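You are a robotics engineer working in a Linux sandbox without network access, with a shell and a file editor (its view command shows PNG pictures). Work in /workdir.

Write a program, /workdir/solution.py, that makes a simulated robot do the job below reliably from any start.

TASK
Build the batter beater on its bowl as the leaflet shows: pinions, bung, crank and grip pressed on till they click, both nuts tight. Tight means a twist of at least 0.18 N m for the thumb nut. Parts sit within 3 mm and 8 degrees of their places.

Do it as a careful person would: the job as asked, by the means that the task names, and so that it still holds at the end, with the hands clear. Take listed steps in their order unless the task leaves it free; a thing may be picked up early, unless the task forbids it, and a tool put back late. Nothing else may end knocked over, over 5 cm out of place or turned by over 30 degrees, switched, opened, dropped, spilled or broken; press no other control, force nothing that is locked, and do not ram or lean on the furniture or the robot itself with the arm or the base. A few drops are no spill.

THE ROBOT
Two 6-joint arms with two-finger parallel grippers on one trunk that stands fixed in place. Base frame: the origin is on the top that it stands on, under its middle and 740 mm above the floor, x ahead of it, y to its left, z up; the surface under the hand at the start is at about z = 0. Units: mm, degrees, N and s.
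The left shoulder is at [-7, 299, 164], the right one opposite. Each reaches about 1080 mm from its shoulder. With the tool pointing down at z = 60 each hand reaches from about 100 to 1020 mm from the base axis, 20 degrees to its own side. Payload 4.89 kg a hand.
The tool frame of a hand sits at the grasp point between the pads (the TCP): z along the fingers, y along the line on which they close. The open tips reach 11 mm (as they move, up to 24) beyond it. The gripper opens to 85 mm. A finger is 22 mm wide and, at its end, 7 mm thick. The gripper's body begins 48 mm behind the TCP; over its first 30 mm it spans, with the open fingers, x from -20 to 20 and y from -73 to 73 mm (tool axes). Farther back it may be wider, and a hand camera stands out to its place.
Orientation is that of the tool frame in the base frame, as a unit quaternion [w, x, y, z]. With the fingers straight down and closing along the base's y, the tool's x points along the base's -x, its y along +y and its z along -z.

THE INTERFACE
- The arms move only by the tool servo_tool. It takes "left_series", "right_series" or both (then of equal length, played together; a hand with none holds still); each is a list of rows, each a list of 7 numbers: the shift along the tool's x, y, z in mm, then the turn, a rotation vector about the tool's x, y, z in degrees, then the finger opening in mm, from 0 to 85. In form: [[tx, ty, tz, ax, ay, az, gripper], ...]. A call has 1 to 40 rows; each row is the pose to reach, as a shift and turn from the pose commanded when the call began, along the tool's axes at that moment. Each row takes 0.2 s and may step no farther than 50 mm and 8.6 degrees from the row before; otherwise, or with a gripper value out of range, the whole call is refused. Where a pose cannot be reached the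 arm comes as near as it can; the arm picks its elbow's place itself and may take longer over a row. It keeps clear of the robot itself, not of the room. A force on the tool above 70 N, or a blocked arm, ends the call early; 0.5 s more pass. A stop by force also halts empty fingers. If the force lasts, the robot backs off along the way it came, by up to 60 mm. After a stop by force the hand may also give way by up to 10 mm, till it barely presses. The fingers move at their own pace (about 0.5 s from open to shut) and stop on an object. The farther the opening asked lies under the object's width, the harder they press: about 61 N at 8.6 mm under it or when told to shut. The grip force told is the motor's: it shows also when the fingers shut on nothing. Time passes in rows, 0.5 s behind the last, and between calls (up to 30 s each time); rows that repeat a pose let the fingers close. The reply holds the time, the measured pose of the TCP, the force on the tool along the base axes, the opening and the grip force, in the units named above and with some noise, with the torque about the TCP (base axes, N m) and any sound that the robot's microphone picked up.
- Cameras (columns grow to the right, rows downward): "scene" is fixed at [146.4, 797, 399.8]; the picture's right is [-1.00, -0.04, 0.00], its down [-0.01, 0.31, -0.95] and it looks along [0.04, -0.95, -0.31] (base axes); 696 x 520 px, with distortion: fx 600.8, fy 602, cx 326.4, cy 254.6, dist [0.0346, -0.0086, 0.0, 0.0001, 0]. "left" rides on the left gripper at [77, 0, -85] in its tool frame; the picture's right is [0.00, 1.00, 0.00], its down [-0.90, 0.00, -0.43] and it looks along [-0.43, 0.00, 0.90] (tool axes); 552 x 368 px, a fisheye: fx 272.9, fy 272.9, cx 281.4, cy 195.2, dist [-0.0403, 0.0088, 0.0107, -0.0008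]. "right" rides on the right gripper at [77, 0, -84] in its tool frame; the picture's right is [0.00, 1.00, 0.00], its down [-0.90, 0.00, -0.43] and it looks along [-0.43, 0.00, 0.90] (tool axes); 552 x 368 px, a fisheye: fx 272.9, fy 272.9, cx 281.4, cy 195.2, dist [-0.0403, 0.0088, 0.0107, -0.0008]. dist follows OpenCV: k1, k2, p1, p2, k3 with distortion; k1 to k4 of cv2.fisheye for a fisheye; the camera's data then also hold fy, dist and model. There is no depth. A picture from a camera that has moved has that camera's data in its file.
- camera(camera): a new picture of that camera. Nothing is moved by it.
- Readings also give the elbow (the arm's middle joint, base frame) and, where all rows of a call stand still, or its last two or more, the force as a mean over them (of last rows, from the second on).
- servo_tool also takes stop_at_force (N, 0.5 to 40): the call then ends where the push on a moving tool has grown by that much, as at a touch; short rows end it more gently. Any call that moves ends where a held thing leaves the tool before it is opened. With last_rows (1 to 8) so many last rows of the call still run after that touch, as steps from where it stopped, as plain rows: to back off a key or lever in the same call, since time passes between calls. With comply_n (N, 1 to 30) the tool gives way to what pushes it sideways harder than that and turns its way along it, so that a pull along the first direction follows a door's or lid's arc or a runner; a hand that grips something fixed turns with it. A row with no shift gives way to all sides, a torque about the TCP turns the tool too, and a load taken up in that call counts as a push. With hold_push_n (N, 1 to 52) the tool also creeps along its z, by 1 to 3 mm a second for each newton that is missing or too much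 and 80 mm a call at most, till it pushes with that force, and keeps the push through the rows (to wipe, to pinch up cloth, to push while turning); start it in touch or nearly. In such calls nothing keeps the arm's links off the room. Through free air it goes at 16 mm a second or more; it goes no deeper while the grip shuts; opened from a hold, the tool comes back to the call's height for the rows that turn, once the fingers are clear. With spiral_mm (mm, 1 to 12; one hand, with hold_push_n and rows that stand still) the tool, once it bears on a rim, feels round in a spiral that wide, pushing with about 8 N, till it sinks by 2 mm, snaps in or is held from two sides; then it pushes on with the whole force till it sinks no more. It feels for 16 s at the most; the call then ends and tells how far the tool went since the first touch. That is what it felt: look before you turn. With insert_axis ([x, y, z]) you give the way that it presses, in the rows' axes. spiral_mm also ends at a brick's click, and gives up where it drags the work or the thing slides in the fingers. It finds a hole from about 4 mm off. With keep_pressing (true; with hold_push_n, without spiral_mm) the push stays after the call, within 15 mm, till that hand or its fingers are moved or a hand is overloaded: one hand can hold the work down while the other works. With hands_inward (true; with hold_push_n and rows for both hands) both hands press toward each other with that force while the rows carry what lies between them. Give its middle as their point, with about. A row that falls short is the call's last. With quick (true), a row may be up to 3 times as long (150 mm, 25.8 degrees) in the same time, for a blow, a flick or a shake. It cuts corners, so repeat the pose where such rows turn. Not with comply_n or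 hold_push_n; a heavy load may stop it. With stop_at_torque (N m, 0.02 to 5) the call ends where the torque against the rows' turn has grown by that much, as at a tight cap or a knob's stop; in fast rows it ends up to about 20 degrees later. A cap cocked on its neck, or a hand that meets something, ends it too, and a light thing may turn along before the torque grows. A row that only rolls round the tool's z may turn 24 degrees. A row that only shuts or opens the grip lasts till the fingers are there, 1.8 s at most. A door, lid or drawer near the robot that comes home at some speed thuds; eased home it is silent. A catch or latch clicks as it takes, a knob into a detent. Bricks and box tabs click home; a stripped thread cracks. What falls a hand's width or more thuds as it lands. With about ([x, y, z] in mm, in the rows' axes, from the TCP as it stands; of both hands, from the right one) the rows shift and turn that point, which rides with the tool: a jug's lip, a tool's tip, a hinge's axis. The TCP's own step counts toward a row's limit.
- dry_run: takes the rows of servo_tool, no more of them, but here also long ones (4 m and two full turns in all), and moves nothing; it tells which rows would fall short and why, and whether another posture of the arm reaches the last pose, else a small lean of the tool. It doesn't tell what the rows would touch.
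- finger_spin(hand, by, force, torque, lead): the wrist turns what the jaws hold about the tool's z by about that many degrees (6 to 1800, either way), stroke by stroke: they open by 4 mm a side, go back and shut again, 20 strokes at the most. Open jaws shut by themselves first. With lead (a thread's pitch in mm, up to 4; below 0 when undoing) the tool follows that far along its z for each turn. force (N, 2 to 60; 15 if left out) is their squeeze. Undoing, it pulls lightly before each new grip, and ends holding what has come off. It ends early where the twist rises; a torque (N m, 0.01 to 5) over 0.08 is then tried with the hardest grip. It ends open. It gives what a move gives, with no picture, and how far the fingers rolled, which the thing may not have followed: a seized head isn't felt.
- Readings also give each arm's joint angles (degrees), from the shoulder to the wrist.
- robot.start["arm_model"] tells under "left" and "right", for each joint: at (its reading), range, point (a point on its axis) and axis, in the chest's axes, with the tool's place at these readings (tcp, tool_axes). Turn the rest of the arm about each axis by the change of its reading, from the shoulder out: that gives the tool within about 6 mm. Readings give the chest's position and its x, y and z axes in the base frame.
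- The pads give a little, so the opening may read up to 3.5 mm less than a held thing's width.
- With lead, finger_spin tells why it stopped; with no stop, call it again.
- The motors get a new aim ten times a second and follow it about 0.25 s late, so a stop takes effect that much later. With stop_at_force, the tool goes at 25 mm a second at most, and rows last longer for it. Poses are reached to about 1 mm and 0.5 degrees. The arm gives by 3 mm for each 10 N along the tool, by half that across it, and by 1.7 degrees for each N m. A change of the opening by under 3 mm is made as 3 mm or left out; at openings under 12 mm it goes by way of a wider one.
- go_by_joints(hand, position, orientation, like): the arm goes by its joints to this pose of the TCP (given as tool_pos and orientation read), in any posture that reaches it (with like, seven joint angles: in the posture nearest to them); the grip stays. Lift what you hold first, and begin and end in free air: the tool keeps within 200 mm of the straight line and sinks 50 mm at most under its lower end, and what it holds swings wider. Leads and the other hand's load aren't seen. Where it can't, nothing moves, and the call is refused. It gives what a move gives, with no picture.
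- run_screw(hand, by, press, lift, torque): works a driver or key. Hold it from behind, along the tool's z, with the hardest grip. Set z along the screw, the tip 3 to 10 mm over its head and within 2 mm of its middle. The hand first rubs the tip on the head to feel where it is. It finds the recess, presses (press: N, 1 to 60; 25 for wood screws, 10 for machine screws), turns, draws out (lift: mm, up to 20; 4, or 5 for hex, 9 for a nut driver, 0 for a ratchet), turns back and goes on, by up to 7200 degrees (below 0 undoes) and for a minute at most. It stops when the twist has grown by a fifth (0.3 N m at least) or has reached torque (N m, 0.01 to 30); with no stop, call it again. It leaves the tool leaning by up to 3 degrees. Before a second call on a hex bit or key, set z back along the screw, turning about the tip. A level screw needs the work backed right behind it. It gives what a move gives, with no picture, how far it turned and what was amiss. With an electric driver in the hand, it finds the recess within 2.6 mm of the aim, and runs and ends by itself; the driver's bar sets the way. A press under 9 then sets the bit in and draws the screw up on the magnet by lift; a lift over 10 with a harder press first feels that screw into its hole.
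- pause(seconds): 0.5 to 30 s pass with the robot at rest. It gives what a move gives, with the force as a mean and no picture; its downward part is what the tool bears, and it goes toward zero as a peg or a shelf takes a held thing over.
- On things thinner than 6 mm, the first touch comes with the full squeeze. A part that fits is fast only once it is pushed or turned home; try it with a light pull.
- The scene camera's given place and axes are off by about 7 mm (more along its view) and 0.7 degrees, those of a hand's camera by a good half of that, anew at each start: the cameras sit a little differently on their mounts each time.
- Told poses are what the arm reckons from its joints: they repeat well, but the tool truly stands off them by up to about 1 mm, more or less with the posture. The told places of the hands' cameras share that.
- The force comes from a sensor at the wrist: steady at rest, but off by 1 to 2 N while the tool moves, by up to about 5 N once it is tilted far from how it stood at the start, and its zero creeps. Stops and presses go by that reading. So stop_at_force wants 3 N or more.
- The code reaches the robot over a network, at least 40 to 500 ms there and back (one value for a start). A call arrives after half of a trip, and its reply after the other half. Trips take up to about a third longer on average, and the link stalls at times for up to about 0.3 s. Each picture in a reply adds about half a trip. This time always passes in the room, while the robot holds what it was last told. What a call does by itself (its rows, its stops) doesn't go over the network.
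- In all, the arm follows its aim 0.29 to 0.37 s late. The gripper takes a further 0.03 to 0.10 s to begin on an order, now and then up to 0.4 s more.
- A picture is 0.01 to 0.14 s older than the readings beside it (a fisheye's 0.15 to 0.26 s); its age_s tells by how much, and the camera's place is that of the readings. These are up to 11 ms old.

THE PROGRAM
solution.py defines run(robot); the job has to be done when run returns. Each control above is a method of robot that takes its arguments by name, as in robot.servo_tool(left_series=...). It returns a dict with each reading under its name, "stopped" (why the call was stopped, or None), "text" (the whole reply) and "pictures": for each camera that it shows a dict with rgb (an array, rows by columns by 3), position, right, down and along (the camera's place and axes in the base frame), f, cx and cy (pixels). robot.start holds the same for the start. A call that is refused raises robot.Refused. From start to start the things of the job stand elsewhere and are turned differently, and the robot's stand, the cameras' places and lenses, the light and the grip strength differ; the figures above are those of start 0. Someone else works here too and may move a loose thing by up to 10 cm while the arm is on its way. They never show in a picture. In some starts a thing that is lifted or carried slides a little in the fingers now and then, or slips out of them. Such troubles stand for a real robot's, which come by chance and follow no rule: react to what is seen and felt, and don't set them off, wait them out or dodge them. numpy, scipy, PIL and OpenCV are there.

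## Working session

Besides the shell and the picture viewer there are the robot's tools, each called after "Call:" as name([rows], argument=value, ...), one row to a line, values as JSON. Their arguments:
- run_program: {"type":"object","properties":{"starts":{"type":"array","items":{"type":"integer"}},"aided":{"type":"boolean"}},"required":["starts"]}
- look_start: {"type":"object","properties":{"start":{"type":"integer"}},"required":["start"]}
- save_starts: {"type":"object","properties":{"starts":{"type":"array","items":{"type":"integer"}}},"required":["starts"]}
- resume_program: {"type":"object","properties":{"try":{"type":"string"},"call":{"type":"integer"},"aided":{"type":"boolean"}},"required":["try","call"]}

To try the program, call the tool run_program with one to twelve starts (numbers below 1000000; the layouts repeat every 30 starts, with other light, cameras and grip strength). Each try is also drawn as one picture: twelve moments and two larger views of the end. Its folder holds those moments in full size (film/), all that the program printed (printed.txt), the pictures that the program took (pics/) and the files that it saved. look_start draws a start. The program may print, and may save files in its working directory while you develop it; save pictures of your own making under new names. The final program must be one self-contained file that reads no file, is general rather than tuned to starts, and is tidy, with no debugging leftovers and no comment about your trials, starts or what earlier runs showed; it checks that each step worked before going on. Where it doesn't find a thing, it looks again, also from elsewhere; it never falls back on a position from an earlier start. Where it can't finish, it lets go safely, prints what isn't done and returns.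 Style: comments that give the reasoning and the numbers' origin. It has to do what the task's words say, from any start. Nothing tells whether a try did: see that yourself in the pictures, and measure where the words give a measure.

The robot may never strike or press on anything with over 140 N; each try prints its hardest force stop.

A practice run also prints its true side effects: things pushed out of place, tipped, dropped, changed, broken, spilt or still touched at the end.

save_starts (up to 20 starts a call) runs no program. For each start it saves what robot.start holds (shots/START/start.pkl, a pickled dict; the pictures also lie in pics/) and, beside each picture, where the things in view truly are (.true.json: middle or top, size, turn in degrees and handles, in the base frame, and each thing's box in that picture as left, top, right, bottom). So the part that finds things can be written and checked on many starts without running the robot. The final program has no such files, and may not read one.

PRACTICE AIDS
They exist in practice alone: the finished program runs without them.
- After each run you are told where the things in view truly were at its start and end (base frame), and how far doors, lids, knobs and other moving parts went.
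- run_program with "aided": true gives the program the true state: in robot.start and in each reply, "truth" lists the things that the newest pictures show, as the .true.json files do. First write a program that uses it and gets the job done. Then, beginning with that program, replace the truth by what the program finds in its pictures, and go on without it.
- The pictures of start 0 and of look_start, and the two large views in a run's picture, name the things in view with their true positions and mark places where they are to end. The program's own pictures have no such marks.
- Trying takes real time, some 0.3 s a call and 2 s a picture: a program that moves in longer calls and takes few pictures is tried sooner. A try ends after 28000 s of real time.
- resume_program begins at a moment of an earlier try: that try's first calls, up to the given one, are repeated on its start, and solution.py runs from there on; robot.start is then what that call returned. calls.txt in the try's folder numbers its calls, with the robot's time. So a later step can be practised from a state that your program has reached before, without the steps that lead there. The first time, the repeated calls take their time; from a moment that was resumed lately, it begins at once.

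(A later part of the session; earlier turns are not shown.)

```bash
cd /workdir && sed -n 1,420p sol/task.py
```

```text
# ---------------------------------------------------------------- the leaflet

@dataclass
class Step:
    """Putting one part on. Places and heights are in the frame of the work: the bowl's, from step 4 the deck's."""
    shape: Shape
    place: tuple
    entry: float  # height of the part's origin at which it begins to go on
    seat: float  # and at which it sits
    width: float  # of the part where the jaws take it
    tips: float  # height of the fingertips over its origin
    yaw: float = -90.0  # of the hand, chosen so that the fingers pass what is on the deck by then
    click: tuple = None  # to press it home: finger opening, shift away from the deck's middle, height of its top face


DECK_HEIGHT = 93.5  # the 88 mm bowl and the deck's plate
NUT_PITCH, NUT_TRAVEL = 1.0, 6.0  # M6 studs; the nut goes 6 mm from the thread's start to the bridge
TIGHT = 0.18  # N m, as the task says
STROKE_START, STROKE_END = -55, -222  # the yaws between which the left wrist turns freely over the deck

ON_BOWL = [*(Step(WHISK, xy, 20, 4.5, 12.8, 67, 90) for xy in SOCKETS),
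           Step(DECK, (0, 0), 125.5, DECK_HEIGHT, 12.1, 2, 180)]
ON_DECK = [*(Step(BUSH, xy, 19, -5.5, 19, 7.5) for xy in SOCKETS),
           Step(BUNG, (-40.3, -32.4), 0, -7, 23.5, 9, click=(0, 0, 18.3)),  # the filler hole, measured by touch
           Step(WASHER, (0, 0), 21, 0, 21, 1.5, -125),
           Step(GEAR, (0, 0), 21, 8.7, 12.1, 20),
           *(Step(PINION, xy, 19, 8.5, 28, 2, click=(12, 3, 10.2)) for xy in SOCKETS),
           *(Step(POST, xy, 44.5, 0, 15.3, 10, -180) for xy in STUDS),
           Step(BRIDGE, (0, 0), 64.7, 27, 26, 1.5, -180),
           *(Step(NUT, xy, 44.5, 41.5, 25.2, 4) for xy in STUDS),
           Step(CRANK, (0, 0), 64.7, 52.5, 19.2, 2, click=(12, 0, 14)),
           Step(GRIP, CRANK_PIN, 76.3, 61, 23.6, 14, click=(0, 0, 33.3))]


# ---------------------------------------------------------------- the hands

SETTLE = 2  # rows of rest before a picture: the arm lags by 0.37 s and the picture by 0.26 s at most


class Setback(Exception):
    """This attempt at a step failed; another may work."""


class Slipped(Setback):
    """The part has left the jaws."""


def persist(attempts, action, *arguments):
    """Do the action, and do it again after a setback."""
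    for left in reversed(range(attempts)):
        try:
            return action(*arguments)
        except Setback as setback:
            if not left:
                raise Trouble(setback) from None
            print(f'Trying again: {setback}.')


def off_leaflet(points):
    """Distance to where the leaflet may be. It stands to the right with its foot 300 mm or more ahead, leans back
    by 35 degrees and is up to 265 mm high."""
    x, y, z = points.T
    return np.max([0.82 * (300 - x) + 0.57 * z, y - 20, z - 265], 0)


def clearance(tool, gap, things, load=()):
    """Least level distance, up to 3 mm, from the things to a hand that comes straight down to this pose with the
    points of its load. It counts for less the deeper the hand gets into where the leaflet may be."""
    tip = tip_reach(gap)
    finger = [(11, gap / 2, tip), (11, gap / 2 + 9, tip), (11, gap / 2 + 16, tip - 20), (11, gap / 2 + 32, tip - 40)]
    body = [(20, 45, -48), (20, 73, -48), (38, 45, -80), (38, 38, -120), (38, 38, -160)]
    camera = [(x, y, -65) for x in (50, 75, 100) for y in (-20, 0, 20)]
    mirrored = [(across * x, side * y, z) for x, y, z in finger + body for across in (-1, 0, 1) for side in (-1, 1)]
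    points = apply(tool, [*mirrored, *camera, *load])
    least = min(3, 3 + off_leaflet(points).min() / 25, apply(tool, camera)[:, 2].min() - BOARD - 5)
    for shape, pose in things:
        local = apply(np.linalg.inv(pose), points)[:, None]
        radii = shape.solids[:, 2] + 3 * (shape in (GEAR, PINION))  # with their teeth
        gaps = np.linalg.norm(local[..., :2] - shape.solids[:, :2], axis=2) - radii
        least = min(least, np.where(local[..., 2] < shape.solids[:, 4] + 2, gaps, np.inf).min())
    return least


def rescue_grips(step, tilt):
    """Ways to hold a stray part: the tool frame in its frame, its width between the jaws, and its tilt when let go.

    The first ones tip a fallen part a quarter turn about the line on which the jaws close, with the fingertips'
    corners 1.5 mm over the ground before and after. Let go 15 degrees short, it falls into its new stance by itself;
    only a whisk needs its stand. The other grips just serve to move it. Tall parts are taken by the shaft."""
    shape, side, after = step.shape, np.sign(tilt), 90 * (tilt == 180)
    stance, foot = shape.stance(tilt), step.tips if shape.tall else 1.5
    _, y, z = shape.points[shape.points[:, 2] > foot + 3].T
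    spot, width, length = np.array([0, (y.min() + y.max()) / 2, 0]), np.ptp(y), z[np.abs(y) < 11].max()
    floors = {angle: 1.5 - shape.stance(angle)[2, 3] for angle in (tilt, after)} | {0: foot}
    grips = []
    # The fingers' lean after the turn, and the camera's side. Only a steep grip reaches down to the crank's thin end,
    # or to the collar of a part that stands on its head.
    for angle, camera in ([(55, 1), (50, -1)] * (shape is not CRANK and not after) + [(75, 1)]) * bool(tilt):
        grip = tipped(-after - angle * side) @ tool_frame([0, 0, 0, 90 + 90 * side * camera, 0, 0])
        ups = np.array([tipped(each)[2, :3] for each in (tilt, after)])
        heights = [floors[tilt], floors[after]] + 11 * np.abs(ups @ grip[:3, 0])
        spot = grip[:3, 3] = np.linalg.solve([*ups, (0, 1, 0)], [*heights, spot[1]])
        grips.append((grip, width, after + 15 * side * (shape is not WHISK)))
    holds = [(apply(stance, spot)[:2], yaw, width) for yaw in (0, 180)]
    holds += [((side * length / 2, 0), yaw, length) for yaw in (90, 270) if 0 < abs(tilt) < 180 and not shape.tall]
    for lean, (xy, yaw, width) in itertools.product((0, 15, 30), holds):
        # Leaning, the tips' lower corner is kept as high as before, and brought nearer to the part's middle.
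        tips = [*(xy - 0.25 * lean * heading(yaw)), floors[tilt] + stance[2, 3] + 0.19 * lean, yaw, -lean, 0]
        grips.append((np.linalg.inv(stance) @ tool_frame(tips), width, tilt))
    return [(grip @ rigid(z=-tip_reach(width)), width, release) for grip, width, release in grips]


class Hand(Arm):
    """An arm with its camera and with what it holds."""

    def __init__(self, robot, hand):
        super().__init__(robot, hand)
        self.side = 1 if hand == 'left' else -1
        self.yaw = -90.0 * self.side  # the middle of this wrist's range when it is over the kit
        self.mount = np.eye(4)
        self.load = None  # the Step of the part in the jaws
        self.held, self.origin = np.eye(4), None  # its pose in the tool frame, and where it was taken

    def pose_of(self, frame):
        return tool_pose(frame, self.yaw)

    def wrist_room(self, pose, things):
        """Least distance from the wrist's joints and the forearm's end, taken as balls of 58 mm, to the boards, the
        leaflet and the things. The force sensor feels nothing that they touch. The lengths are those of arm_model."""
        tool = tool_frame(pose)
        centre = apply(tool, [0, 0, -242])
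        x, y = centre[:2] - (60, 420 * self.side)
        shoulder_turn = math.atan2(y, x) + self.side * math.asin(134 / max(math.hypot(x, y), 134))
        across = np.r_[heading(math.degrees(shoulder_turn) + 90), 0]
        link = np.cross(tool[:3, 2], across)
        joint = centre - 100 * link / np.linalg.norm(link)
        balls = np.array([centre, joint, joint + 127 * self.side * across])
        rooms = [np.maximum(np.linalg.norm(balls[:, :2] - place[:2, 3], axis=1) - shape.radius,
                            balls[:, 2] - place[2, 3] - shape.top) for shape, place in things]
        return np.min([balls[:, 2] - BOARD, off_leaflet(balls), *rooms]) - 58

    def loads(self):
        return [(self.load.shape, self.frame @ self.held)] if self.load else []

    def hang(self):
        """How far the lowest of fingers and load is under the TCP."""
        return max([FINGER_TIP] + [self.pose[2] - shape.lowest(pose) for shape, pose in self.loads()])

    def view(self):
        return View(self.robot.camera(camera=self.hand)['pictures'][self.hand], self.mount, self.frame, self.gap)

    def look(self, *way, **options):
        self.move(*way, rest=SETTLE, **options)
        return self.view()

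    def move(self, *way, **options):
        went = super().move(*way, **options)
        if self.load and self.gap < self.load.width - 5:
            name, self.load = self.load.shape.name, None
            raise Slipped(f'the {name} slipped out')
        return went

    def let_go(self):
        """Take the push off, so that the arm doesn't spring forward; then open the jaws and draw them clear."""
        self.load, (x, y, z) = None, self.aim[:3]
        eased = [[x, y, self.pose[2] + 0.3]] * 3 if self.push() else []
        self.move(*eased, self.gap + 8, [x, y, max(z, self.pose[2]) + 15], step=8)

    def parking_way(self):
        """From over the bowl to behind the own shoulder, where the other arm can reach across."""
        return [[x, y * self.side, z, self.yaw, 0, 0]
                for x, y, z in ((170, 110, 480), (100, 120, 620), (-20, 170, 680), (-130, 240, 680))]


# ---------------------------------------------------------------- the job

# Where a camera is held, in turn, to look for things: over the left board, the right board, and the top between them.
LEFT_BOARD, RIGHT_BOARD, MIDDLE = (130, 215), (130, -215), (190, 0)
BARE = [(400, 160, 0), (340, 60, 0), (400, 300, 0)]  # on the top ahead of the boards, where a hand has room to lean
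BOWL_ROOM = 163.0  # x of the bowl from which the deck and the hand clear the camera mast, whose bracket ends at x = 73
WHOLE_BOWL = round_part('bowl', [(73, 0, DECK_HEIGHT)])
FEELING = (*range(16), *np.arange(0.5, 12))  # a sunflower's spots to 1.6 mm round, then those in between


class Job:
    def __init__(self, robot):
        self.left, self.right = Hand(robot, 'left'), Hand(robot, 'right')
        self.base, self.work = BOWL, None  # what parts are put on, and its pose
        self.built = []  # (shape, pose in the frame of the work)
        self.loose = []  # (shape, pose) as last seen
        self.fell = {}  # the kinds of part that may no longer stand upright, and where to look for them
        self.stands = []  # the places from which whisks were taken
        self.barred = []  # the hand's goals on the way to which it got stuck
        self.missed = []  # (shape, pose) of finds that a closer look didn't bear out
        self.to_do = ON_BOWL + ON_DECK
        self.screwed = 0.0  # how far the present nut has been run down

    # ---- getting about

    def top(self):
        """The height of the tallest thing: at first the whisks on their board."""
        tops = [self.work[2, 3] + pose[2, 3] + shape.top for shape, pose in self.built]
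        return max(tops + [BOARD + WHISK.top if self.base is BOWL else DECK_HEIGHT + DECK.top])

    def route(self, hand, goal):
        """Waypoints up, across 25 mm over everything, and down to the goal."""
        high = max(self.top() + 25 + hand.hang(), goal[2])
        up = [[*hand.aim[:2], high]] if hand.aim[2] < high - 1 else []
        return up + [[*goal[:2], high, *goal[3:]]] + [goal] * int(goal[2] < high - 1)

    def look_at(self, hand, xy, z, yaw=None, **options):
        """A picture with the camera, which sits 77 mm beside the TCP, nearly over xy."""
        yaw = hand.yaw if yaw is None else yaw
        return hand.look(*self.route(hand, [*(np.add(xy, 50 * heading(yaw))), z, yaw, 0, 0]), **options)

    # ---- finding things

    def calibrate(self, hand, deck):
        """Find how the camera sits, from pictures of the deck. Turning the hand shows the camera's shift, shifting
        it the camera's turn. The first turn is small; each picture then tells where to look in the next."""
        views = []
        for turn, height, shift in ((1, 150, (0, 0)), (1.25, 110, (0, 0)), (1.6, 150, (60, 0)), (2, 100, (0, 0)),
                                    (2, 150, (0, -60)), (2.35, 125, (40, 20))):
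            views.append(self.look_at(hand, deck[:2, 3] + shift, deck[2, 3] + height, hand.yaw * turn, opening=60))
            for _ in range(2):
                deck = fit(DECK, deck, views, (5, 5, 0, 0, 0, 5), 12, mount_slack=(4, 4, 6, 0.6, 0.6, 0.6))
        scores = [likeness(DECK, deck, [view]) for view in views]
        if min(scores) < max(DECK.least, 0.8 * max(scores)):
            hand.mount[:] = np.eye(4)
            return None
        return deck

    def prepare_camera(self, hand, height, sights):
        # The camera may sit a centimetre nearer or farther than told, and the deck then looks higher or lower.
        heights = height + np.arange(-12, 13, 6)
        for xy in sights * 2:
            view = self.look_at(hand, xy, height + 210, opening=60)
            for _, deck in find(DECK, [view], heights, around(rigid(*xy), 160), count=1)[:1]:
                deck = self.calibrate(hand, upright(deck, height - DECK.bottom))
                if deck is not None:
                    return deck
        raise Trouble('the deck was not found')

    def sightings(self, search, shape, views, xy, reach):
        """(likeness, pose) of such parts beside the work; of a kind that may have fallen also on it."""
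        work, middle = [(self.model(), self.work)], rigid(*xy)
        seen = search(shape, views, (BOARD, 0), around(middle, reach), work)
        seen = [(score, pose) for score, pose in seen if apart(pose, self.work) > 50]
        if shape in self.fell and self.base is DECK and apart(middle, self.work) < reach + 60:
            seen += search(shape, views, [DECK_HEIGHT], around(self.work, 60), work)
        return seen

    def is_free(self, shape, pose):
        """Whether no other part is known to be there, and this one hasn't twice been missed there."""
        return (all(overlap(shape, pose, *other) < 0 for other in self.loose + self.parts_on())
                and sum(kind is shape and overlap(shape, pose, kind, place) > 0 for kind, place in self.missed) < 2)

    def survey(self, hand, xy, wanted):
        """List the parts that are still to go on, looking round xy from three places. If none of the wanted kind
        stands there, it is looked for on its side or its head."""
        views = [self.look_at(hand, np.add(xy, offset), 215, opening=60) for offset in ((55, 15), (-45, 15), (0, -40))]
        kinds = {step.shape for step in self.to_do if (step in ON_BOWL) == (self.base is BOWL)}
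        seen = [(score, shape, pose) for shape in kinds for score, pose in self.sightings(find, shape, views, xy, 190)]
        # Where two finds overlap, the likelier one stands; the grip is wood on wood and looks a little like anything.
        self.loose = []
        for _, shape, pose in sorted(seen, key=lambda item: (item[1] is GRIP, -item[0])):
            room = sum(step.shape is shape for step in self.to_do) - sum(kind is shape for kind, _ in self.loose)
            if room and self.is_free(shape, pose):
                self.loose.append((shape, pose))
        if wanted in self.fell and all(kind is not wanted for kind, _ in self.loose):
            seen = sorted(self.sightings(find_fallen, wanted, views, xy, 150), key=lambda item: -item[0])
            self.loose += [(wanted, pose) for _, pose in seen if self.is_free(wanted, pose)][:1]

    def inspect(self, hand, shape, pose):
        """The pose of a part that may have fallen, if it is there. From afar its stances look much alike, and so do
        the board and the top under it; from near by and from three sides they don't."""
        (x, y, z), views = shape.middle(pose), []
        for turn in (0.65, 1.5, 2.35):
            ways = [(tool_frame([x, y, z + over, hand.yaw * turn, 0, 0]),) for over in (85, 130, 175)]
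            way = self.choose_way(hand, ways, 85, least=2)
            if way:
                views.append(hand.look(*self.route(hand, hand.pose_of(way[0])), opening=85))
        if not views:
            return pose
        # On its head a part shows all the edges that it shows on its foot, and more, so it wins a near tie.
        seen = [(score * weight, place) for search, weight in ((find, 0.92), (find_fallen, 1))
                for score, place in self.sightings(search, shape, views, (x, y), 30) if self.is_free(shape, place)]
        if seen:
            return max(seen, key=lambda item: item[0])[1]
        self.missed += [(shape, pose)] * 2
        return None

    def locate(self, hand, shape):
        """Take such a part off the list of the loose ones; if there is none, its board and the top are searched."""
        board = np.array(LEFT_BOARD if shape in (WHISK, DECK, BRIDGE) else RIGHT_BOARD)
        farther = [board + (40, 0), MIDDLE, board * (1.8, 0.6), board * (1.6, 1.4), board * (1, -1)]
        for xy in [None, self.fell.get(shape, board), *farther]:
            if xy is not None:
                self.survey(hand, xy, shape)
            for pose in [pose for kind, pose in self.loose if kind is shape]:
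                self.loose = [item for item in self.loose if item[1] is not pose]
                if shape in self.fell and (tilt_of(pose) or (shape.falls and not shape.tall)):
                    pose = self.inspect(hand, shape, pose)
                if pose is not None:
                    return pose
            if xy is not None:
                self.fell.setdefault(shape, board)
        raise Trouble(f'no {shape.name} was found')

    def model(self):
        return joined(DECK, self.built) if self.base is DECK else BOWL

    def parts_on(self):
        return [(shape, self.work @ pose) for shape, pose in self.built]

    def refit_work(self, hand, view, pose):
        """Take the pose of the work from this picture, if it shows it near the given one."""
        model, others = self.model(), hand.loads()
        pose = fit(model, upright(pose, DECK_HEIGHT * (self.base is DECK)), [view], (3, 3, 0.3, 0, 0, 1), 5, others)
        pose = likeliest(model, (pose @ rigid(yaw=yaw) for yaw in np.arange(-15, 16, 1.5)), [view], others)
        pose = fit(model, pose, [view], (1, 1, 0.5, 0.1, 0.1, 1), 2.5, others)
        if likeness(model, pose, [view], others) < model.least:
            return False
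        # The bowl looks the same when turned half round; it keeps the yaw that is nearer to the last.
        yaw = 0 if self.work is None else yaw_of(self.work)
        self.work = pose @ rigid(yaw=180 * (self.base is BOWL and abs(wrap(yaw_of(pose) - yaw)) > 90))
        return True

    def search_work(self, hand, view, xy):
        """Take the pose of the work from this picture, if it shows it anywhere round xy."""
        bottom = DECK_HEIGHT * (self.base is DECK) + self.base.bottom
        seen = find(self.model(), [view], [bottom], around(rigid(*xy), 150), hand.loads(), 2)
        return any(self.refit_work(hand, view, pose) for _, pose in seen)

    def find_work(self, hand):
        """Search for the bowl, with what is on it, from high over the middle and then from either side."""
        for offset in ((0, 0), (0, 70), (0, -70), (70, 0)):
            xy = np.add(MIDDLE, offset)
            if self.search_work(hand, self.look_at(hand, xy, self.top() + 70 + hand.hang()), xy):
                return
        raise Trouble('the bowl was not found')

    def see_work(self, hand, view, tolerance=4):
        """Bring the pose of the work up to date. False if it has moved, so that the hand isn't where it should be."""
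        before = self.work
        if not (self.refit_work(hand, view, before) or self.search_work(hand, view, before[:2, 3])):
            self.find_work(hand)
            return False
        return apart(before, self.work) < tolerance and abs(wrap(yaw_of(before) - yaw_of(self.work))) < tolerance

    def whisk_lean(self, hand, view, socket):
        """How far a whisk's tip stands from the axis of its socket, in the frame of the work."""
        pose = self.work @ rigid(*socket, DECK_HEIGHT * (self.base is BOWL))
        face = [(*(1.6 * heading(a)), WHISK_TIP.top) for a in range(0, 360, 30)]

        def merit(tip):
            # The shoulder below has much the same outline, but only the tip is plain grey within it.
            colours = view.sample(view.project(apply(tip, face))[None])
            return likeness(WHISK_TIP, tip, [view], hand.loads()) - 2 * colours.std() / (colours.mean() + 10)

        tip = max((pose @ rigid(*sunflower(i, 0.33)) for i in range(350)), key=merit)
        return (np.linalg.inv(pose) @ fit(WHISK_TIP, tip, [view], (0.5, 0.5, 0, 0, 0, 0), 1.5, hand.loads()))[:2, 3]

    def whisk_leans(self, hand, step):
        """The leans of both whisks, seen with the hand over the middle as it holds the deck."""
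        for _ in range(4):
            over = [*self.work[:2, 3], 190, yaw_of(self.work) + step.yaw, 0, 0]
            view = hand.look(*self.route(hand, over), opening=step.width + 16)
            if self.see_work(hand, view, 10):
                return [self.whisk_lean(hand, view, xy) for xy in SOCKETS]
        raise Setback('the work did not stand still')

    def turned_part(self, hand, view, shape, span, slack):
        """The pose on the work of a built part that may have turned on its shaft by up to span degrees."""
        pose, others = self.work @ next(pose for kind, pose in self.built if kind is shape), hand.loads()
        pose = likeliest(shape, (pose @ rigid(yaw=yaw) for yaw in np.arange(-span, span, 1.5)), [view], others)
        return np.linalg.inv(self.work) @ fit(shape, pose, [view], slack, others=others)

    # ---- taking a part

    def grasp_frame(self, step, pose, yaw, pitch):
        """The tool frame that has the fingertips round the part, at the allowed yaw nearest to the given one."""
        if step.shape.period:
            yaw += wrap(yaw_of(pose) + step.yaw - yaw, step.shape.period)
        return tool_frame([*pose[:2, 3], pose[2, 3] + step.tips, yaw, pitch, 0]) @ rigid(z=-FINGER_TIP)

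    def obstacles(self):
        return [*self.loose, (WHOLE_BOWL, upright(self.work, 0)), (self.model(), self.work), *self.parts_on()]

    def choose_way(self, hand, ways, opening, load=(), least=-2):
        """Of these (tool frame, ...) the one that clears the neighbours best and that the arm reaches, if any."""
        things = self.obstacles()
        rooms = [clearance(way[0], opening, things, load) for way in ways]
        for room, way in sorted(zip(rooms, ways), key=lambda item: -item[0]):
            goal = hand.pose_of(way[0])
            if room > least and all(np.abs(goal - other).max() > 4 for other in self.barred):
                route = self.route(hand, goal)
                if all(hand.wrist_room(pose, things) > 0 for pose in hand.path(route, 40, 15)) and hand.reaches(*route):
                    return way
        return None

    def reach_down(self, hand, goal):
        if not hand.move(goal + [0, 0, 60, 0, 0, 0], goal, step=5, rest=SETTLE, stop_at_force=5):
            self.barred.append(goal)
            raise Setback('the fingers met something on their way down')

    def shut_on(self, hand, step, pose, goal):
        centring = [goal] * 3 if np.linalg.norm(goal[:3] - hand.pose[:3]) > 0.8 else []
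        hand.move(*centring, 0)
        if abs(hand.gap - step.width) > 3:
            gap = hand.gap
            hand.let_go()
            self.missed.append((step.shape, pose))
            raise Setback(f'the jaws shut to {gap:.1f} mm on the {step.shape.name}')
        hand.load, hand.held, hand.origin = step, np.linalg.inv(hand.frame) @ pose, pose

    def take(self, hand, step, pose):
        """Take a standing part from above; the hand leans a little only where the other arm's foot is in the way.
```

```bash
cd /workdir && sed -n 420,837p sol/task.py
```

```text
        """Take a standing part from above; the hand leans a little only where the other arm's foot is in the way.
        False if the part stands where it can't be taken so."""
        shape = step.shape
        angles = [(hand.yaw * turn, pitch) for pitch in (0, 5, -5, 10, -10) for turn in (1, 1.5, 2, 0.65, 2.35)]
        ways = [(self.grasp_frame(step, pose, *both), *both) for both in angles]
        for opening, least in ((step.width + 16, 1), (step.width + 8, -2)):  # less wide where a neighbour is close
            way = self.choose_way(hand, ways, opening, least=least)
            if way:
                break
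        else:
            return False

        def goal(over):
            return hand.pose_of(raised(self.grasp_frame(step, pose, *way[1:]), over))

        views = [hand.look(*self.route(hand, goal(70)), opening=opening)]
        # The hand shades the part now, so less likeness has to do.
        seen = find(shape, views, [pose[2, 3] + shape.bottom], around(pose, 5), count=3, least=0.6 * shape.least)
        if not seen:
            self.missed.append((shape, pose))
            raise Setback(f'the {shape.name} was no longer there')
        pose = seen[0][1]
        self.reach_down(hand, goal(0))
        # Seen from two heights, the part's height comes out as well, and so its place along the fingers' width.
        views.append(hand.view())
        pose = fit(shape, pose, views, (1, 1, 1, 0.2, 0.2, 3 * bool(shape.period)), 3.5)
        if likeness(shape, pose, views[1:]) < 0.5 * shape.least:
            self.barred.append(hand.aim.copy())  # a neighbour may hide it from this side
            raise Setback(f'the {shape.name} was not between the fingers')
        # Of the part's like turns, the one is kept that puts the hand at step.yaw over the work.
        extra = goal(0)[3] - step.yaw - yaw_of(pose)
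        pose, middle = pose @ rigid(yaw=extra - (wrap(extra, shape.period) if shape.period else 0)), hand.held[1, 3]
        self.shut_on(hand, step, pose, goal(0))
        hand.held[1, 3] = np.clip(middle, -1, 1)  # the jaws centre it as they did the last part
        if shape is WHISK and shape not in self.fell:
            self.stands.append((*pose[:2, 3], BOARD))
        hand.to_height(hand.aim[2] + 25, step=10)
        return True

    def plan_rescue(self, hand, step, pose, must_tip=False):
        """How to take a stray part and where to set it down: its pose, the grip, its width, and its new pose."""
        shape, tilt = step.shape, tilt_of(pose)
        grips = [grip for grip in rescue_grips(step, tilt) if not (must_tip and grip[2] == tilt)]
        poses = [pose @ rigid(yaw=yaw) for yaw in range(0, 360, 360 if tilt % 180 else int(shape.period or 30))]
        for least, (grip, width, release) in itertools.product((2, -2), grips):
            pick = self.choose_way(hand, [(pose @ grip, pose) for pose in poses], width + 10, least=least)
            if pick is None:
                continue
            spots = self.stands if shape is WHISK and not release else BARE
            stance = shape.centred(shape.stance(release))
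            sites = [rigid(*spot, yaw) @ stance for spot in spots for yaw in range(0, 360, 30)]
            load = apply(np.linalg.inv(grip), shape.points[::5])
            for site in sorted(sites, key=lambda site: abs(hand.pose_of(site @ grip)[3] - hand.yaw) // 45):
                # A part that is only moved has to be left so that it can then be tipped.
                if self.choose_way(hand, [(site @ grip,)], width + 8, load, least) and (
                        not tilt or release != tilt or self.plan_rescue(hand, step, site, must_tip=True)):
                    return pick[1], grip, width, site
        return None

    def rescue(self, hand, step, pose):
        """Set a stray part down where it can be taken as usual, or at least nearer to that."""
        shapes = tilt_of(pose) and step.shape.lying.values() or [step.shape]
        plan = self.plan_rescue(hand, step, pose)
        if plan is None:
            raise Setback(f'the hand found no way to the {step.shape.name}')
        pose, grip, width, place = plan
        views = [hand.look(*self.route(hand, hand.pose_of(raised(pose @ grip, 70))), opening=width + 10)]
        fits = [(shape, fit_fallen(shape, pose, views, 5)) for shape in shapes]
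        shape, pose = max(fits, key=lambda item: likeness(*item, views))
        if least_likeness(shape, pose, views) < 0.12:
            self.missed.append((step.shape, pose))
            raise Setback(f'the {shape.name} was no longer there')
        self.reach_down(hand, hand.pose_of(pose @ grip))
        views.append(hand.view())
        pose = fit_fallen(shape, pose, views)
        goal = hand.pose_of(pose @ grip)
        if step.shape is WHISK:  # two degrees of slope put its foot beside the stand's hole
            pose = fit_propped(shape, pose, views)
        self.shut_on(hand, replace(step, shape=shape, width=width), pose, goal)
        hand.to_height(self.top() + 25 + hand.hang(), step=20)
        self.fell[step.shape], others = place[:2, 3], self.loose
        self.set_down(hand, place)
        self.loose = [(step.shape, place)] + others

    def fetch(self, hand, step):
        """Find the part and take it. After anything unforeseen, all loose parts are looked for anew."""
        for _ in range(4):
            pose = self.locate(hand, step.shape)
            try:
                if not tilt_of(pose) and self.take(hand, step, pose):
                    return
                self.rescue(hand, step, pose)
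            except Setback:
                self.loose = []
                hand.to_height(hand.aim[2] + 45, step=15)
                raise
        raise Setback(f'the {step.shape.name} did not stay on its foot')

    def refit_load(self, hand, view):
        """Bring the pose of the part in the jaws up to date. It can slide and swing between the pads, but one picture
        hardly tells such moves apart, so each freer kind of move has to match it clearly better."""
        shape, start = hand.load.shape, view.tool @ hand.held
        pads = view.tool @ rigid(z=FINGER_TIP - 4)
        turn = 1.5 * bool(shape.period)

        def best(acrosses, downs, swings, slack, handicap):
            poses = [pads @ twist([across, 0, down, 0, swing, 0]) @ np.linalg.inv(pads) @ start
                     for across in acrosses for down in downs for swing in swings]
            pose = fit(shape, likeliest(shape, poses, [view]), [view], slack, about=pads)
            return likeness(shape, pose, [view]) - handicap, pose

        _, pose = max(best([0], [0], [0], (0, 0.3, 0.4, 0, 0, turn), 0),
                      best([0], range(-8, 15), [0], (0, 0.3, 1, 0, 0, turn), 0.03),
                      best(range(-12, 13, 2), range(-6, 15, 2), [0], (1.5, 0.3, 1.5, 0, 0, turn), 0.15),
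                      best(range(-9, 10, 3), range(0, 13, 3), range(-15, 16, 3), (1.5, 0.3, 1.5, 0.5, 2, turn), 0.2),
                      key=lambda option: option[0])
        hand.held = np.linalg.inv(view.tool) @ pose

    # ---- putting it on

    def tool_for(self, hand, place, z):
        """The hand's pose that has its part at this place and height on the work."""
        return hand.pose_of(self.work @ raised(place, z) @ np.linalg.inv(hand.held))

    def height_of_load(self, hand):
        return (np.linalg.inv(self.work) @ hand.frame @ hand.held)[2, 3]

    def target(self, hand, view, step):
        """The part's place on the work, and its place for entering: they differ where the peg has play."""
        place = entry = rigid(*step.place)
        if step.shape is BUSH:
            entry = rigid(*self.whisk_lean(hand, view, step.place)) @ place
        elif step.shape is PINION:
            # It meshes with the drive gear as that stands: 18 teeth against 10.
            gear = self.turned_part(hand, view, GEAR, 10, (0.3, 0.3, 0.3, 0, 0, 2))
            meshing = rigid(yaw=-1.8 * wrap(yaw_of(gear), GEAR.period))
            place = entry = rigid(*self.whisk_lean(hand, view, step.place)) @ place @ meshing
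        elif step.shape is GRIP:
            crank = self.turned_part(hand, view, CRANK, 30, (0.3, 0.3, 0.7, 1.5, 1.5, 2))
            place = entry = rigid(*apply(crank, [*CRANK_PIN, CRANK.top])[:2])
        return place, entry

    def approach(self, hand, step):
        """Bring the part to 5 mm over its entry. Gives what target gives."""
        for _ in range(4):
            over = self.top() + 25 - step.shape.bottom - self.work[2, 3]
            view = hand.look(*self.route(hand, self.tool_for(hand, rigid(*step.place), over)))
            self.refit_load(hand, view)
            if not self.see_work(hand, view):
                continue
            place, entry = self.target(hand, view, step)
            way = [self.tool_for(hand, entry, z) for z in (over - 5, step.entry + 5)]
            view = hand.look(*way, step=5, stop_at_force=5)
            self.refit_load(hand, view)
            if self.see_work(hand, view):
                return place, entry
        raise Setback('the work did not stand still')

    def approach_with_deck(self, hand, step, tips):
        """The deck hides the bowl from above, so the bowl is checked from the side, on the way there."""
        before = self.work
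        aside = self.tool_for(hand, rigid(), self.top() + 40) + [0, 170, 0, 0, 0, 0]
        view = hand.look(*self.route(hand, aside))
        self.refit_load(hand, view)
        if not self.see_work(hand, view, 7):
            raise Setback('the bowl has moved')
        self.work, entry = before, rigid(*tips)
        self.refit_load(hand, hand.look(*self.route(hand, self.tool_for(hand, entry, step.entry + 15))))
        return rigid(), entry

    def line_up(self, hand, place, z):
        """Hold the part over its place. What the arm's rounding leaves is made up by a degree or so of lean."""
        hand.move(self.tool_for(hand, place, z), step=5, stop_at_force=5)
        part = hand.frame @ hand.held
        miss = (self.work @ raised(place, z) - part)[:2, 3]
        if np.linalg.norm(miss) > 0.3:
            x, y = np.clip(np.degrees(miss / hand.hang()), -1.2, 1.2)
            leant = twist([0, 0, 0, y, -x, 0]) @ tool_frame(hand.aim)
            hand.move([*hand.aim[:3], *hand.pose_of(leant)[3:]])

    def lower(self, hand, place, height, end, margin, spots=FEELING):
        """Lower the part from height till it is within margin of end. Where it lands on a rim it is lifted and set
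        down a little aside, in a sunflower's pattern: rubbing it about would drag the light bowl along."""
        shape, middle, tries = hand.load.shape, np.zeros(2), 0
        while tries < len(spots):
            aside = sunflower(spots[tries], 0.42)  # the fits have 0.5 mm of play
            offset = middle + aside
            turn = (-1) ** tries * math.degrees(np.linalg.norm(aside) / shape.radius) * bool(shape.period)
            self.line_up(hand, rigid(*offset) @ place @ rigid(yaw=turn), height + 2)
            hand.to_height(hand.aim[2] - (self.height_of_load(hand) - end + margin), step=2, stop_at_force=4)
            before, height, tries = height, self.height_of_load(hand), tries + 1
            if height < end + margin:
                return True
            if height < before - 4:  # past one rim and onto the next
                middle, tries = offset, 1
        return False

    def insert(self, hand, step, place, entry):
        """Where the peg leans, the part first catches its tip and then leads it upright."""
        height = step.entry + 1
        if entry is not place and self.lower(hand, entry, height, step.entry - 5, 2):
            height = self.height_of_load(hand) - 2
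        # Until it is pressed, a part that clicks stays up to 4 mm over its seat.
        margin = min(5.5 if step.click else 3, 0.6 * (step.entry - step.seat))
        if not self.lower(hand, place, height, step.seat, margin):
            raise Setback(f'the {step.shape.name} did not go on')

    def set_down(self, hand, pose):
        """Set the held part down in this pose, on a board or the top."""
        place = np.linalg.inv(self.work) @ pose
        place, bottom = raised(place, -place[2, 3]), place[2, 3]
        hand.move(*self.route(hand, self.tool_for(hand, place, bottom + 25)))
        if hand.leant:
            raise Setback('the arm met something')
        shape, spots = hand.load.shape, [0]
        if shape.name == WHISK.name and not tilt_of(pose):
            # Its foot, 70 mm under the jaws, has to find the stand's hole; 70 spots reach 3.5 mm round.
            view, spots = hand.look(), range(70)
            self.refit_load(hand, view)
            pads = view.tool @ rigid(z=FINGER_TIP - 4)
            seen = fit(shape, view.tool @ hand.held, [view], (0.5, 0.5, 0.5, 1, 1, 1), 3.5, about=pads)
            hand.held = np.linalg.inv(view.tool) @ seen
        self.lower(hand, place, bottom + 20, bottom, 3, spots)
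        hand.let_go()
        hand.to_height(hand.aim[2] + 45, step=15)
        self.loose = []

    def check_seat(self, hand, step, place):
        """Draw back and see the part on its seat, if need be from other places. Gives its pose on the work."""
        shape, seat, (x, y, _, yaw, _, _) = step.shape, raised(place, step.seat), hand.aim
        high = max(self.top(), self.work[2, 3] + step.seat + shape.top) + 25 + FINGER_TIP
        # A whisk has 3.7 degrees of play in its socket.
        leans = [twist([0, 0, 0, *sunflower(i, 0.45), 0]) for i in range(70 if shape is WHISK else 1)]
        for shift in (25, -20, 5):  # never straight over it: from there an empty socket looks much like a part
            view = hand.look([*hand.aim[:2], high], [*((x, y) + shift * heading(yaw)), high + 10, yaw, 0, 0])
            if shape is DECK:
                self.base, self.built = DECK, []
                self.see_work(hand, view)
                return np.eye(4)
            self.built.append((shape, seat))
            self.see_work(hand, view)
            others, lean = self.parts_on()[:-1], 0.5 * (shape is WHISK)
            pose = likeliest(shape, (self.work @ seat @ each for each in leans), [view], others)
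            pose = fit(shape, pose, [view], (0.5, 0.5, 1.5, lean, lean, 3 * bool(shape.period)), 3.5, others)
            if likeness(shape, pose, [view], others) > 0.6 * shape.least:
                return np.linalg.inv(self.work) @ pose
            self.built.pop()
        self.fell[shape], self.loose = self.work[:2, 3], []
        raise Setback(f'the {shape.name} was not seen on its seat')

    def square_deck(self, hand, step):
        """As its lip goes in, the deck may turn the light bowl under it by some degrees. The whisks' tips then stand
        off their holes' middles to opposite sides, and the deck is lifted a little and turned after them."""
        for _ in range(4):
            leans = self.whisk_leans(hand, step)
            turn = np.median([0] + [math.degrees(-lean[0] / socket[1]) for lean, socket in zip(leans, SOCKETS)])
            if abs(turn) < 2:
                return
            goal = hand.pose_of(self.grasp_frame(step, self.work, hand.aim[3], 0))
            self.reach_down(hand, goal)
            self.shut_on(hand, step, self.work, goal)
            hand.move(goal + [0, 0, 3, 0, 0, 0], goal + [0, 0, 3, turn, 0, 0], step=2, turn=2)
            hand.to_height(goal[2] - 3, step=1, stop_at_force=4)
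            hand.let_go()
        raise Setback('the deck did not stay square to the bowl')

    def press(self, hand, step, place):
        """Press the part home with the fingertips; in the jaws it would slide before it clicks."""
        opening, outward, top = step.click
        xy = place[:2, 3] * (1 + outward / max(np.linalg.norm(place[:2, 3]), 1))
        x, y, z = apply(self.work, [*xy, step.seat + top + FINGER_TIP])
        hand.move(*self.route(hand, [x, y, z + 12, yaw_of(self.work) + step.yaw, 0, 0]), opening=opening, step=25)
        # The hand aims well under the part's top, since the arm and the crank's free end give by some millimetres.
        touched = not hand.move([x, y, z + 7], [x, y, z - 8], step=2, stop_at_force=4)
        if touched and hand.pose[2] < z + 6:
            for force in (20, 35, 45, 52):  # push fits take 5 to 45 N
                if 'snap' not in hand.sounds:
                    hand.move(rest=4, hold_push_n=force)
        hand.to_height(hand.pose[2] + 5, step=10)
        if 'snap' not in hand.sounds:
            raise Setback(f'the {step.shape.name} did not click')

    def nut_height(self, step):
        return self.work[2, 3] + step.seat - min(self.screwed, NUT_TRAVEL)

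    def run_down(self, hand, step, place):
        """Turn the nut in strokes of the wrist till it sits down."""
        (x, y), opening, turning = (self.work @ place)[:2, 3], step.width + 8, True
        reach = step.tips + FINGER_TIP
        hand.move(*self.route(hand, [x, y, self.nut_height(step) + reach + 20, STROKE_START, 0, 0]), opening=opening)
        if not hand.move([x, y, self.nut_height(step) + reach], step=5, stop_at_force=5):
            raise Setback('the fingers met something on their way to the thumb nut')
        while turning and self.screwed < NUT_TRAVEL + 3:
            at = [x, y, self.nut_height(step) + reach]
            hand.move([*hand.aim[:2], at[2]], opening, [*at, hand.aim[3], 0, 0], *[[*at, STROKE_START]] * 2, 0, turn=20)
            if abs(hand.gap - step.width) > 3:
                hand.let_go()
                raise Setback('the thumb nut was not between the jaws')
            # A stop by torque comes 0.25 s late, so the last turn is made slowly.
            pace = 20 if self.screwed < NUT_TRAVEL - 0.7 else 8
            turning = hand.move([*hand.aim[:3], STROKE_END], turn=pace, hold_push_n=7, stop_at_torque=0.1)
            self.screwed += NUT_PITCH * (STROKE_START - hand.pose[3]) / 360
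        hand.let_go()

    def wring(self, hand, step):
        """Tighten the nut with the fingertips pressed on its top. Held in the jaws it would turn the light bowl along;
        a press of 42 N holds that fast, and the tips slip at about 0.008 N m a newton, before the thread can strip."""
        (x, y), z = hand.aim[:2], self.nut_height(step) + NUT.top + FINGER_TIP
        hand.move([x, y, z + 8, hand.aim[3], 0, 0], [x, y, z + 8, STROKE_START], 12, turn=20)
        if hand.move([x, y, z - 6], step=2, stop_at_force=4):
            raise Setback('the thumb nut was not under the fingers')
        hand.move(rest=4, hold_push_n=42)
        twists = []
        while len(twists) < 10 and sum(value > 1.5 * TIGHT for value in twists) < 2:
            hand.move([*hand.aim[:3], hand.aim[3] - 5], turn=2.5, rest=2, hold_push_n=42)
            twists.append(hand.moment[2])
        hand.let_go()
        return sum(value > TIGHT + 0.04 for value in twists) >= 2  # one reading scatters by 0.02

    def tighten(self, hand, step, place):
        while self.screwed < NUT_TRAVEL + 3:
            self.run_down(hand, step, place)
            if self.wring(hand, step):
                self.built[-1] = NUT, raised(place, step.seat - NUT_TRAVEL)
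                return
        raise Trouble('a thumb nut did not come tight')

    def make_room(self, hand):
        """Draw the bowl forward, away from the mast, with the shut fingers on the inside of its front wall."""
        for _ in range(3):
            x, y = self.work[:2, 3]
            if x > BOWL_ROOM - 5:
                return
            # With their tips at z = 72 the fingers meet the wall 58.4 mm from the bowl's axis.
            hand.move(*self.route(hand, [x + 45, y, 130, 90, 0, 0]), opening=0)
            if hand.to_height(72 + FINGER_TIP, step=5, stop_at_force=5):
                hand.move([BOWL_ROOM + 58.4, y], step=4, stop_at_force=10)
                hand.move([hand.aim[0] - 10, y], step=10)
            self.see_work(hand, self.look_at(hand, (x, y), 190))

    def put_on(self, hand, step):
        """Fetch the part and set it on its seat. Gives its place."""
        if hand.load:
            self.set_down(hand, hand.origin)  # taken anew, it sits in the jaws as it should
        if self.base is BOWL:
            self.make_room(hand)
        tips = np.mean(self.whisk_leans(hand, step), 0) if step.shape is DECK else None
        place = rigid(*step.place)
        try:
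            self.fetch(hand, step)
            hand.sounds.clear()
            place, entry = self.approach(hand, step) if tips is None else self.approach_with_deck(hand, step, tips)
            self.insert(hand, step, place, entry)
        except Slipped:
            self.fell[step.shape], self.loose = hand.pose[:2], []
            if apart(hand.frame, self.work @ place) > 10:
                raise
            # From just over its place it may well have dropped onto its seat.
        hand.let_go()
        self.check_seat(hand, step, place)
        return place

    def fasten(self, hand, step, place):
        try:
            if step.shape is NUT:
                self.tighten(hand, step, place)
            elif step.shape is DECK:
                self.square_deck(hand, step)
            elif step.click and 'snap' not in hand.sounds:
                self.press(hand, step, place)
        except Setback:
            self.see_work(hand, self.look_at(hand, self.work[:2, 3], self.top() + 70))
            raise

    def do(self, hand, steps):
        for step in steps:
            place, self.screwed = persist(8, self.put_on, hand, step), 0.0
            persist(3, self.fasten, hand, step, place)
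            self.to_do, self.barred, self.missed = self.to_do[1:], [], []

    def build(self):
        """The right arm does what lies on the left board and the left arm the rest, since neither can fold to reach
        in front of its own shoulder."""
        left, right = self.left, self.right
        for hand in (left, right):
            hand.to_height(max(360, hand.aim[2]))
        left.move([330, 150, 380, -45, 0, 0], [260, 180, 400, -60], *left.parking_way())
        right.move([330, -400, 380, 20, 0, 0], [260, -180, 340, 60], [200, 0, 260, 90])
        self.prepare_camera(right, BOARD, [(90, 215), (150, 290), (150, 140)])
        self.find_work(right)
        self.see_work(right, self.look_at(right, self.work[:2, 3], 190))
        self.do(right, ON_BOWL)
        right.move(*self.route(right, [170, -60, 260, 90, 0, 0]), *right.parking_way())
        left.move(*left.parking_way()[-2::-1], [200, 0, 320])
        self.work = self.prepare_camera(left, DECK_HEIGHT + DECK.bottom, [self.work[:2, 3], MIDDLE])
        self.loose = []
        self.do(left, ON_DECK)
        self.see_work(left, self.look_at(left, self.work[:2, 3], self.top() + 70, opening=60))
        left.to_height(self.top() + 130)

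    def give_up(self):
        """Set down what is held and draw the hands clear."""
        for hand in (self.left, self.right):
            with contextlib.suppress(Setback, hand.robot.Refused):
                if hand.load:
                    self.set_down(hand, hand.origin)
                hand.to_height(max(hand.aim[2], 260))


def run(robot):
    job = Job(robot)
    try:
        job.build()
    except (Trouble, robot.Refused) as trouble:
        job.give_up()
        print(f'Stopped: {trouble}. Not done:', ', '.join(step.shape.name for step in job.to_do))
    else:
        print('The batter beater is built.')
```

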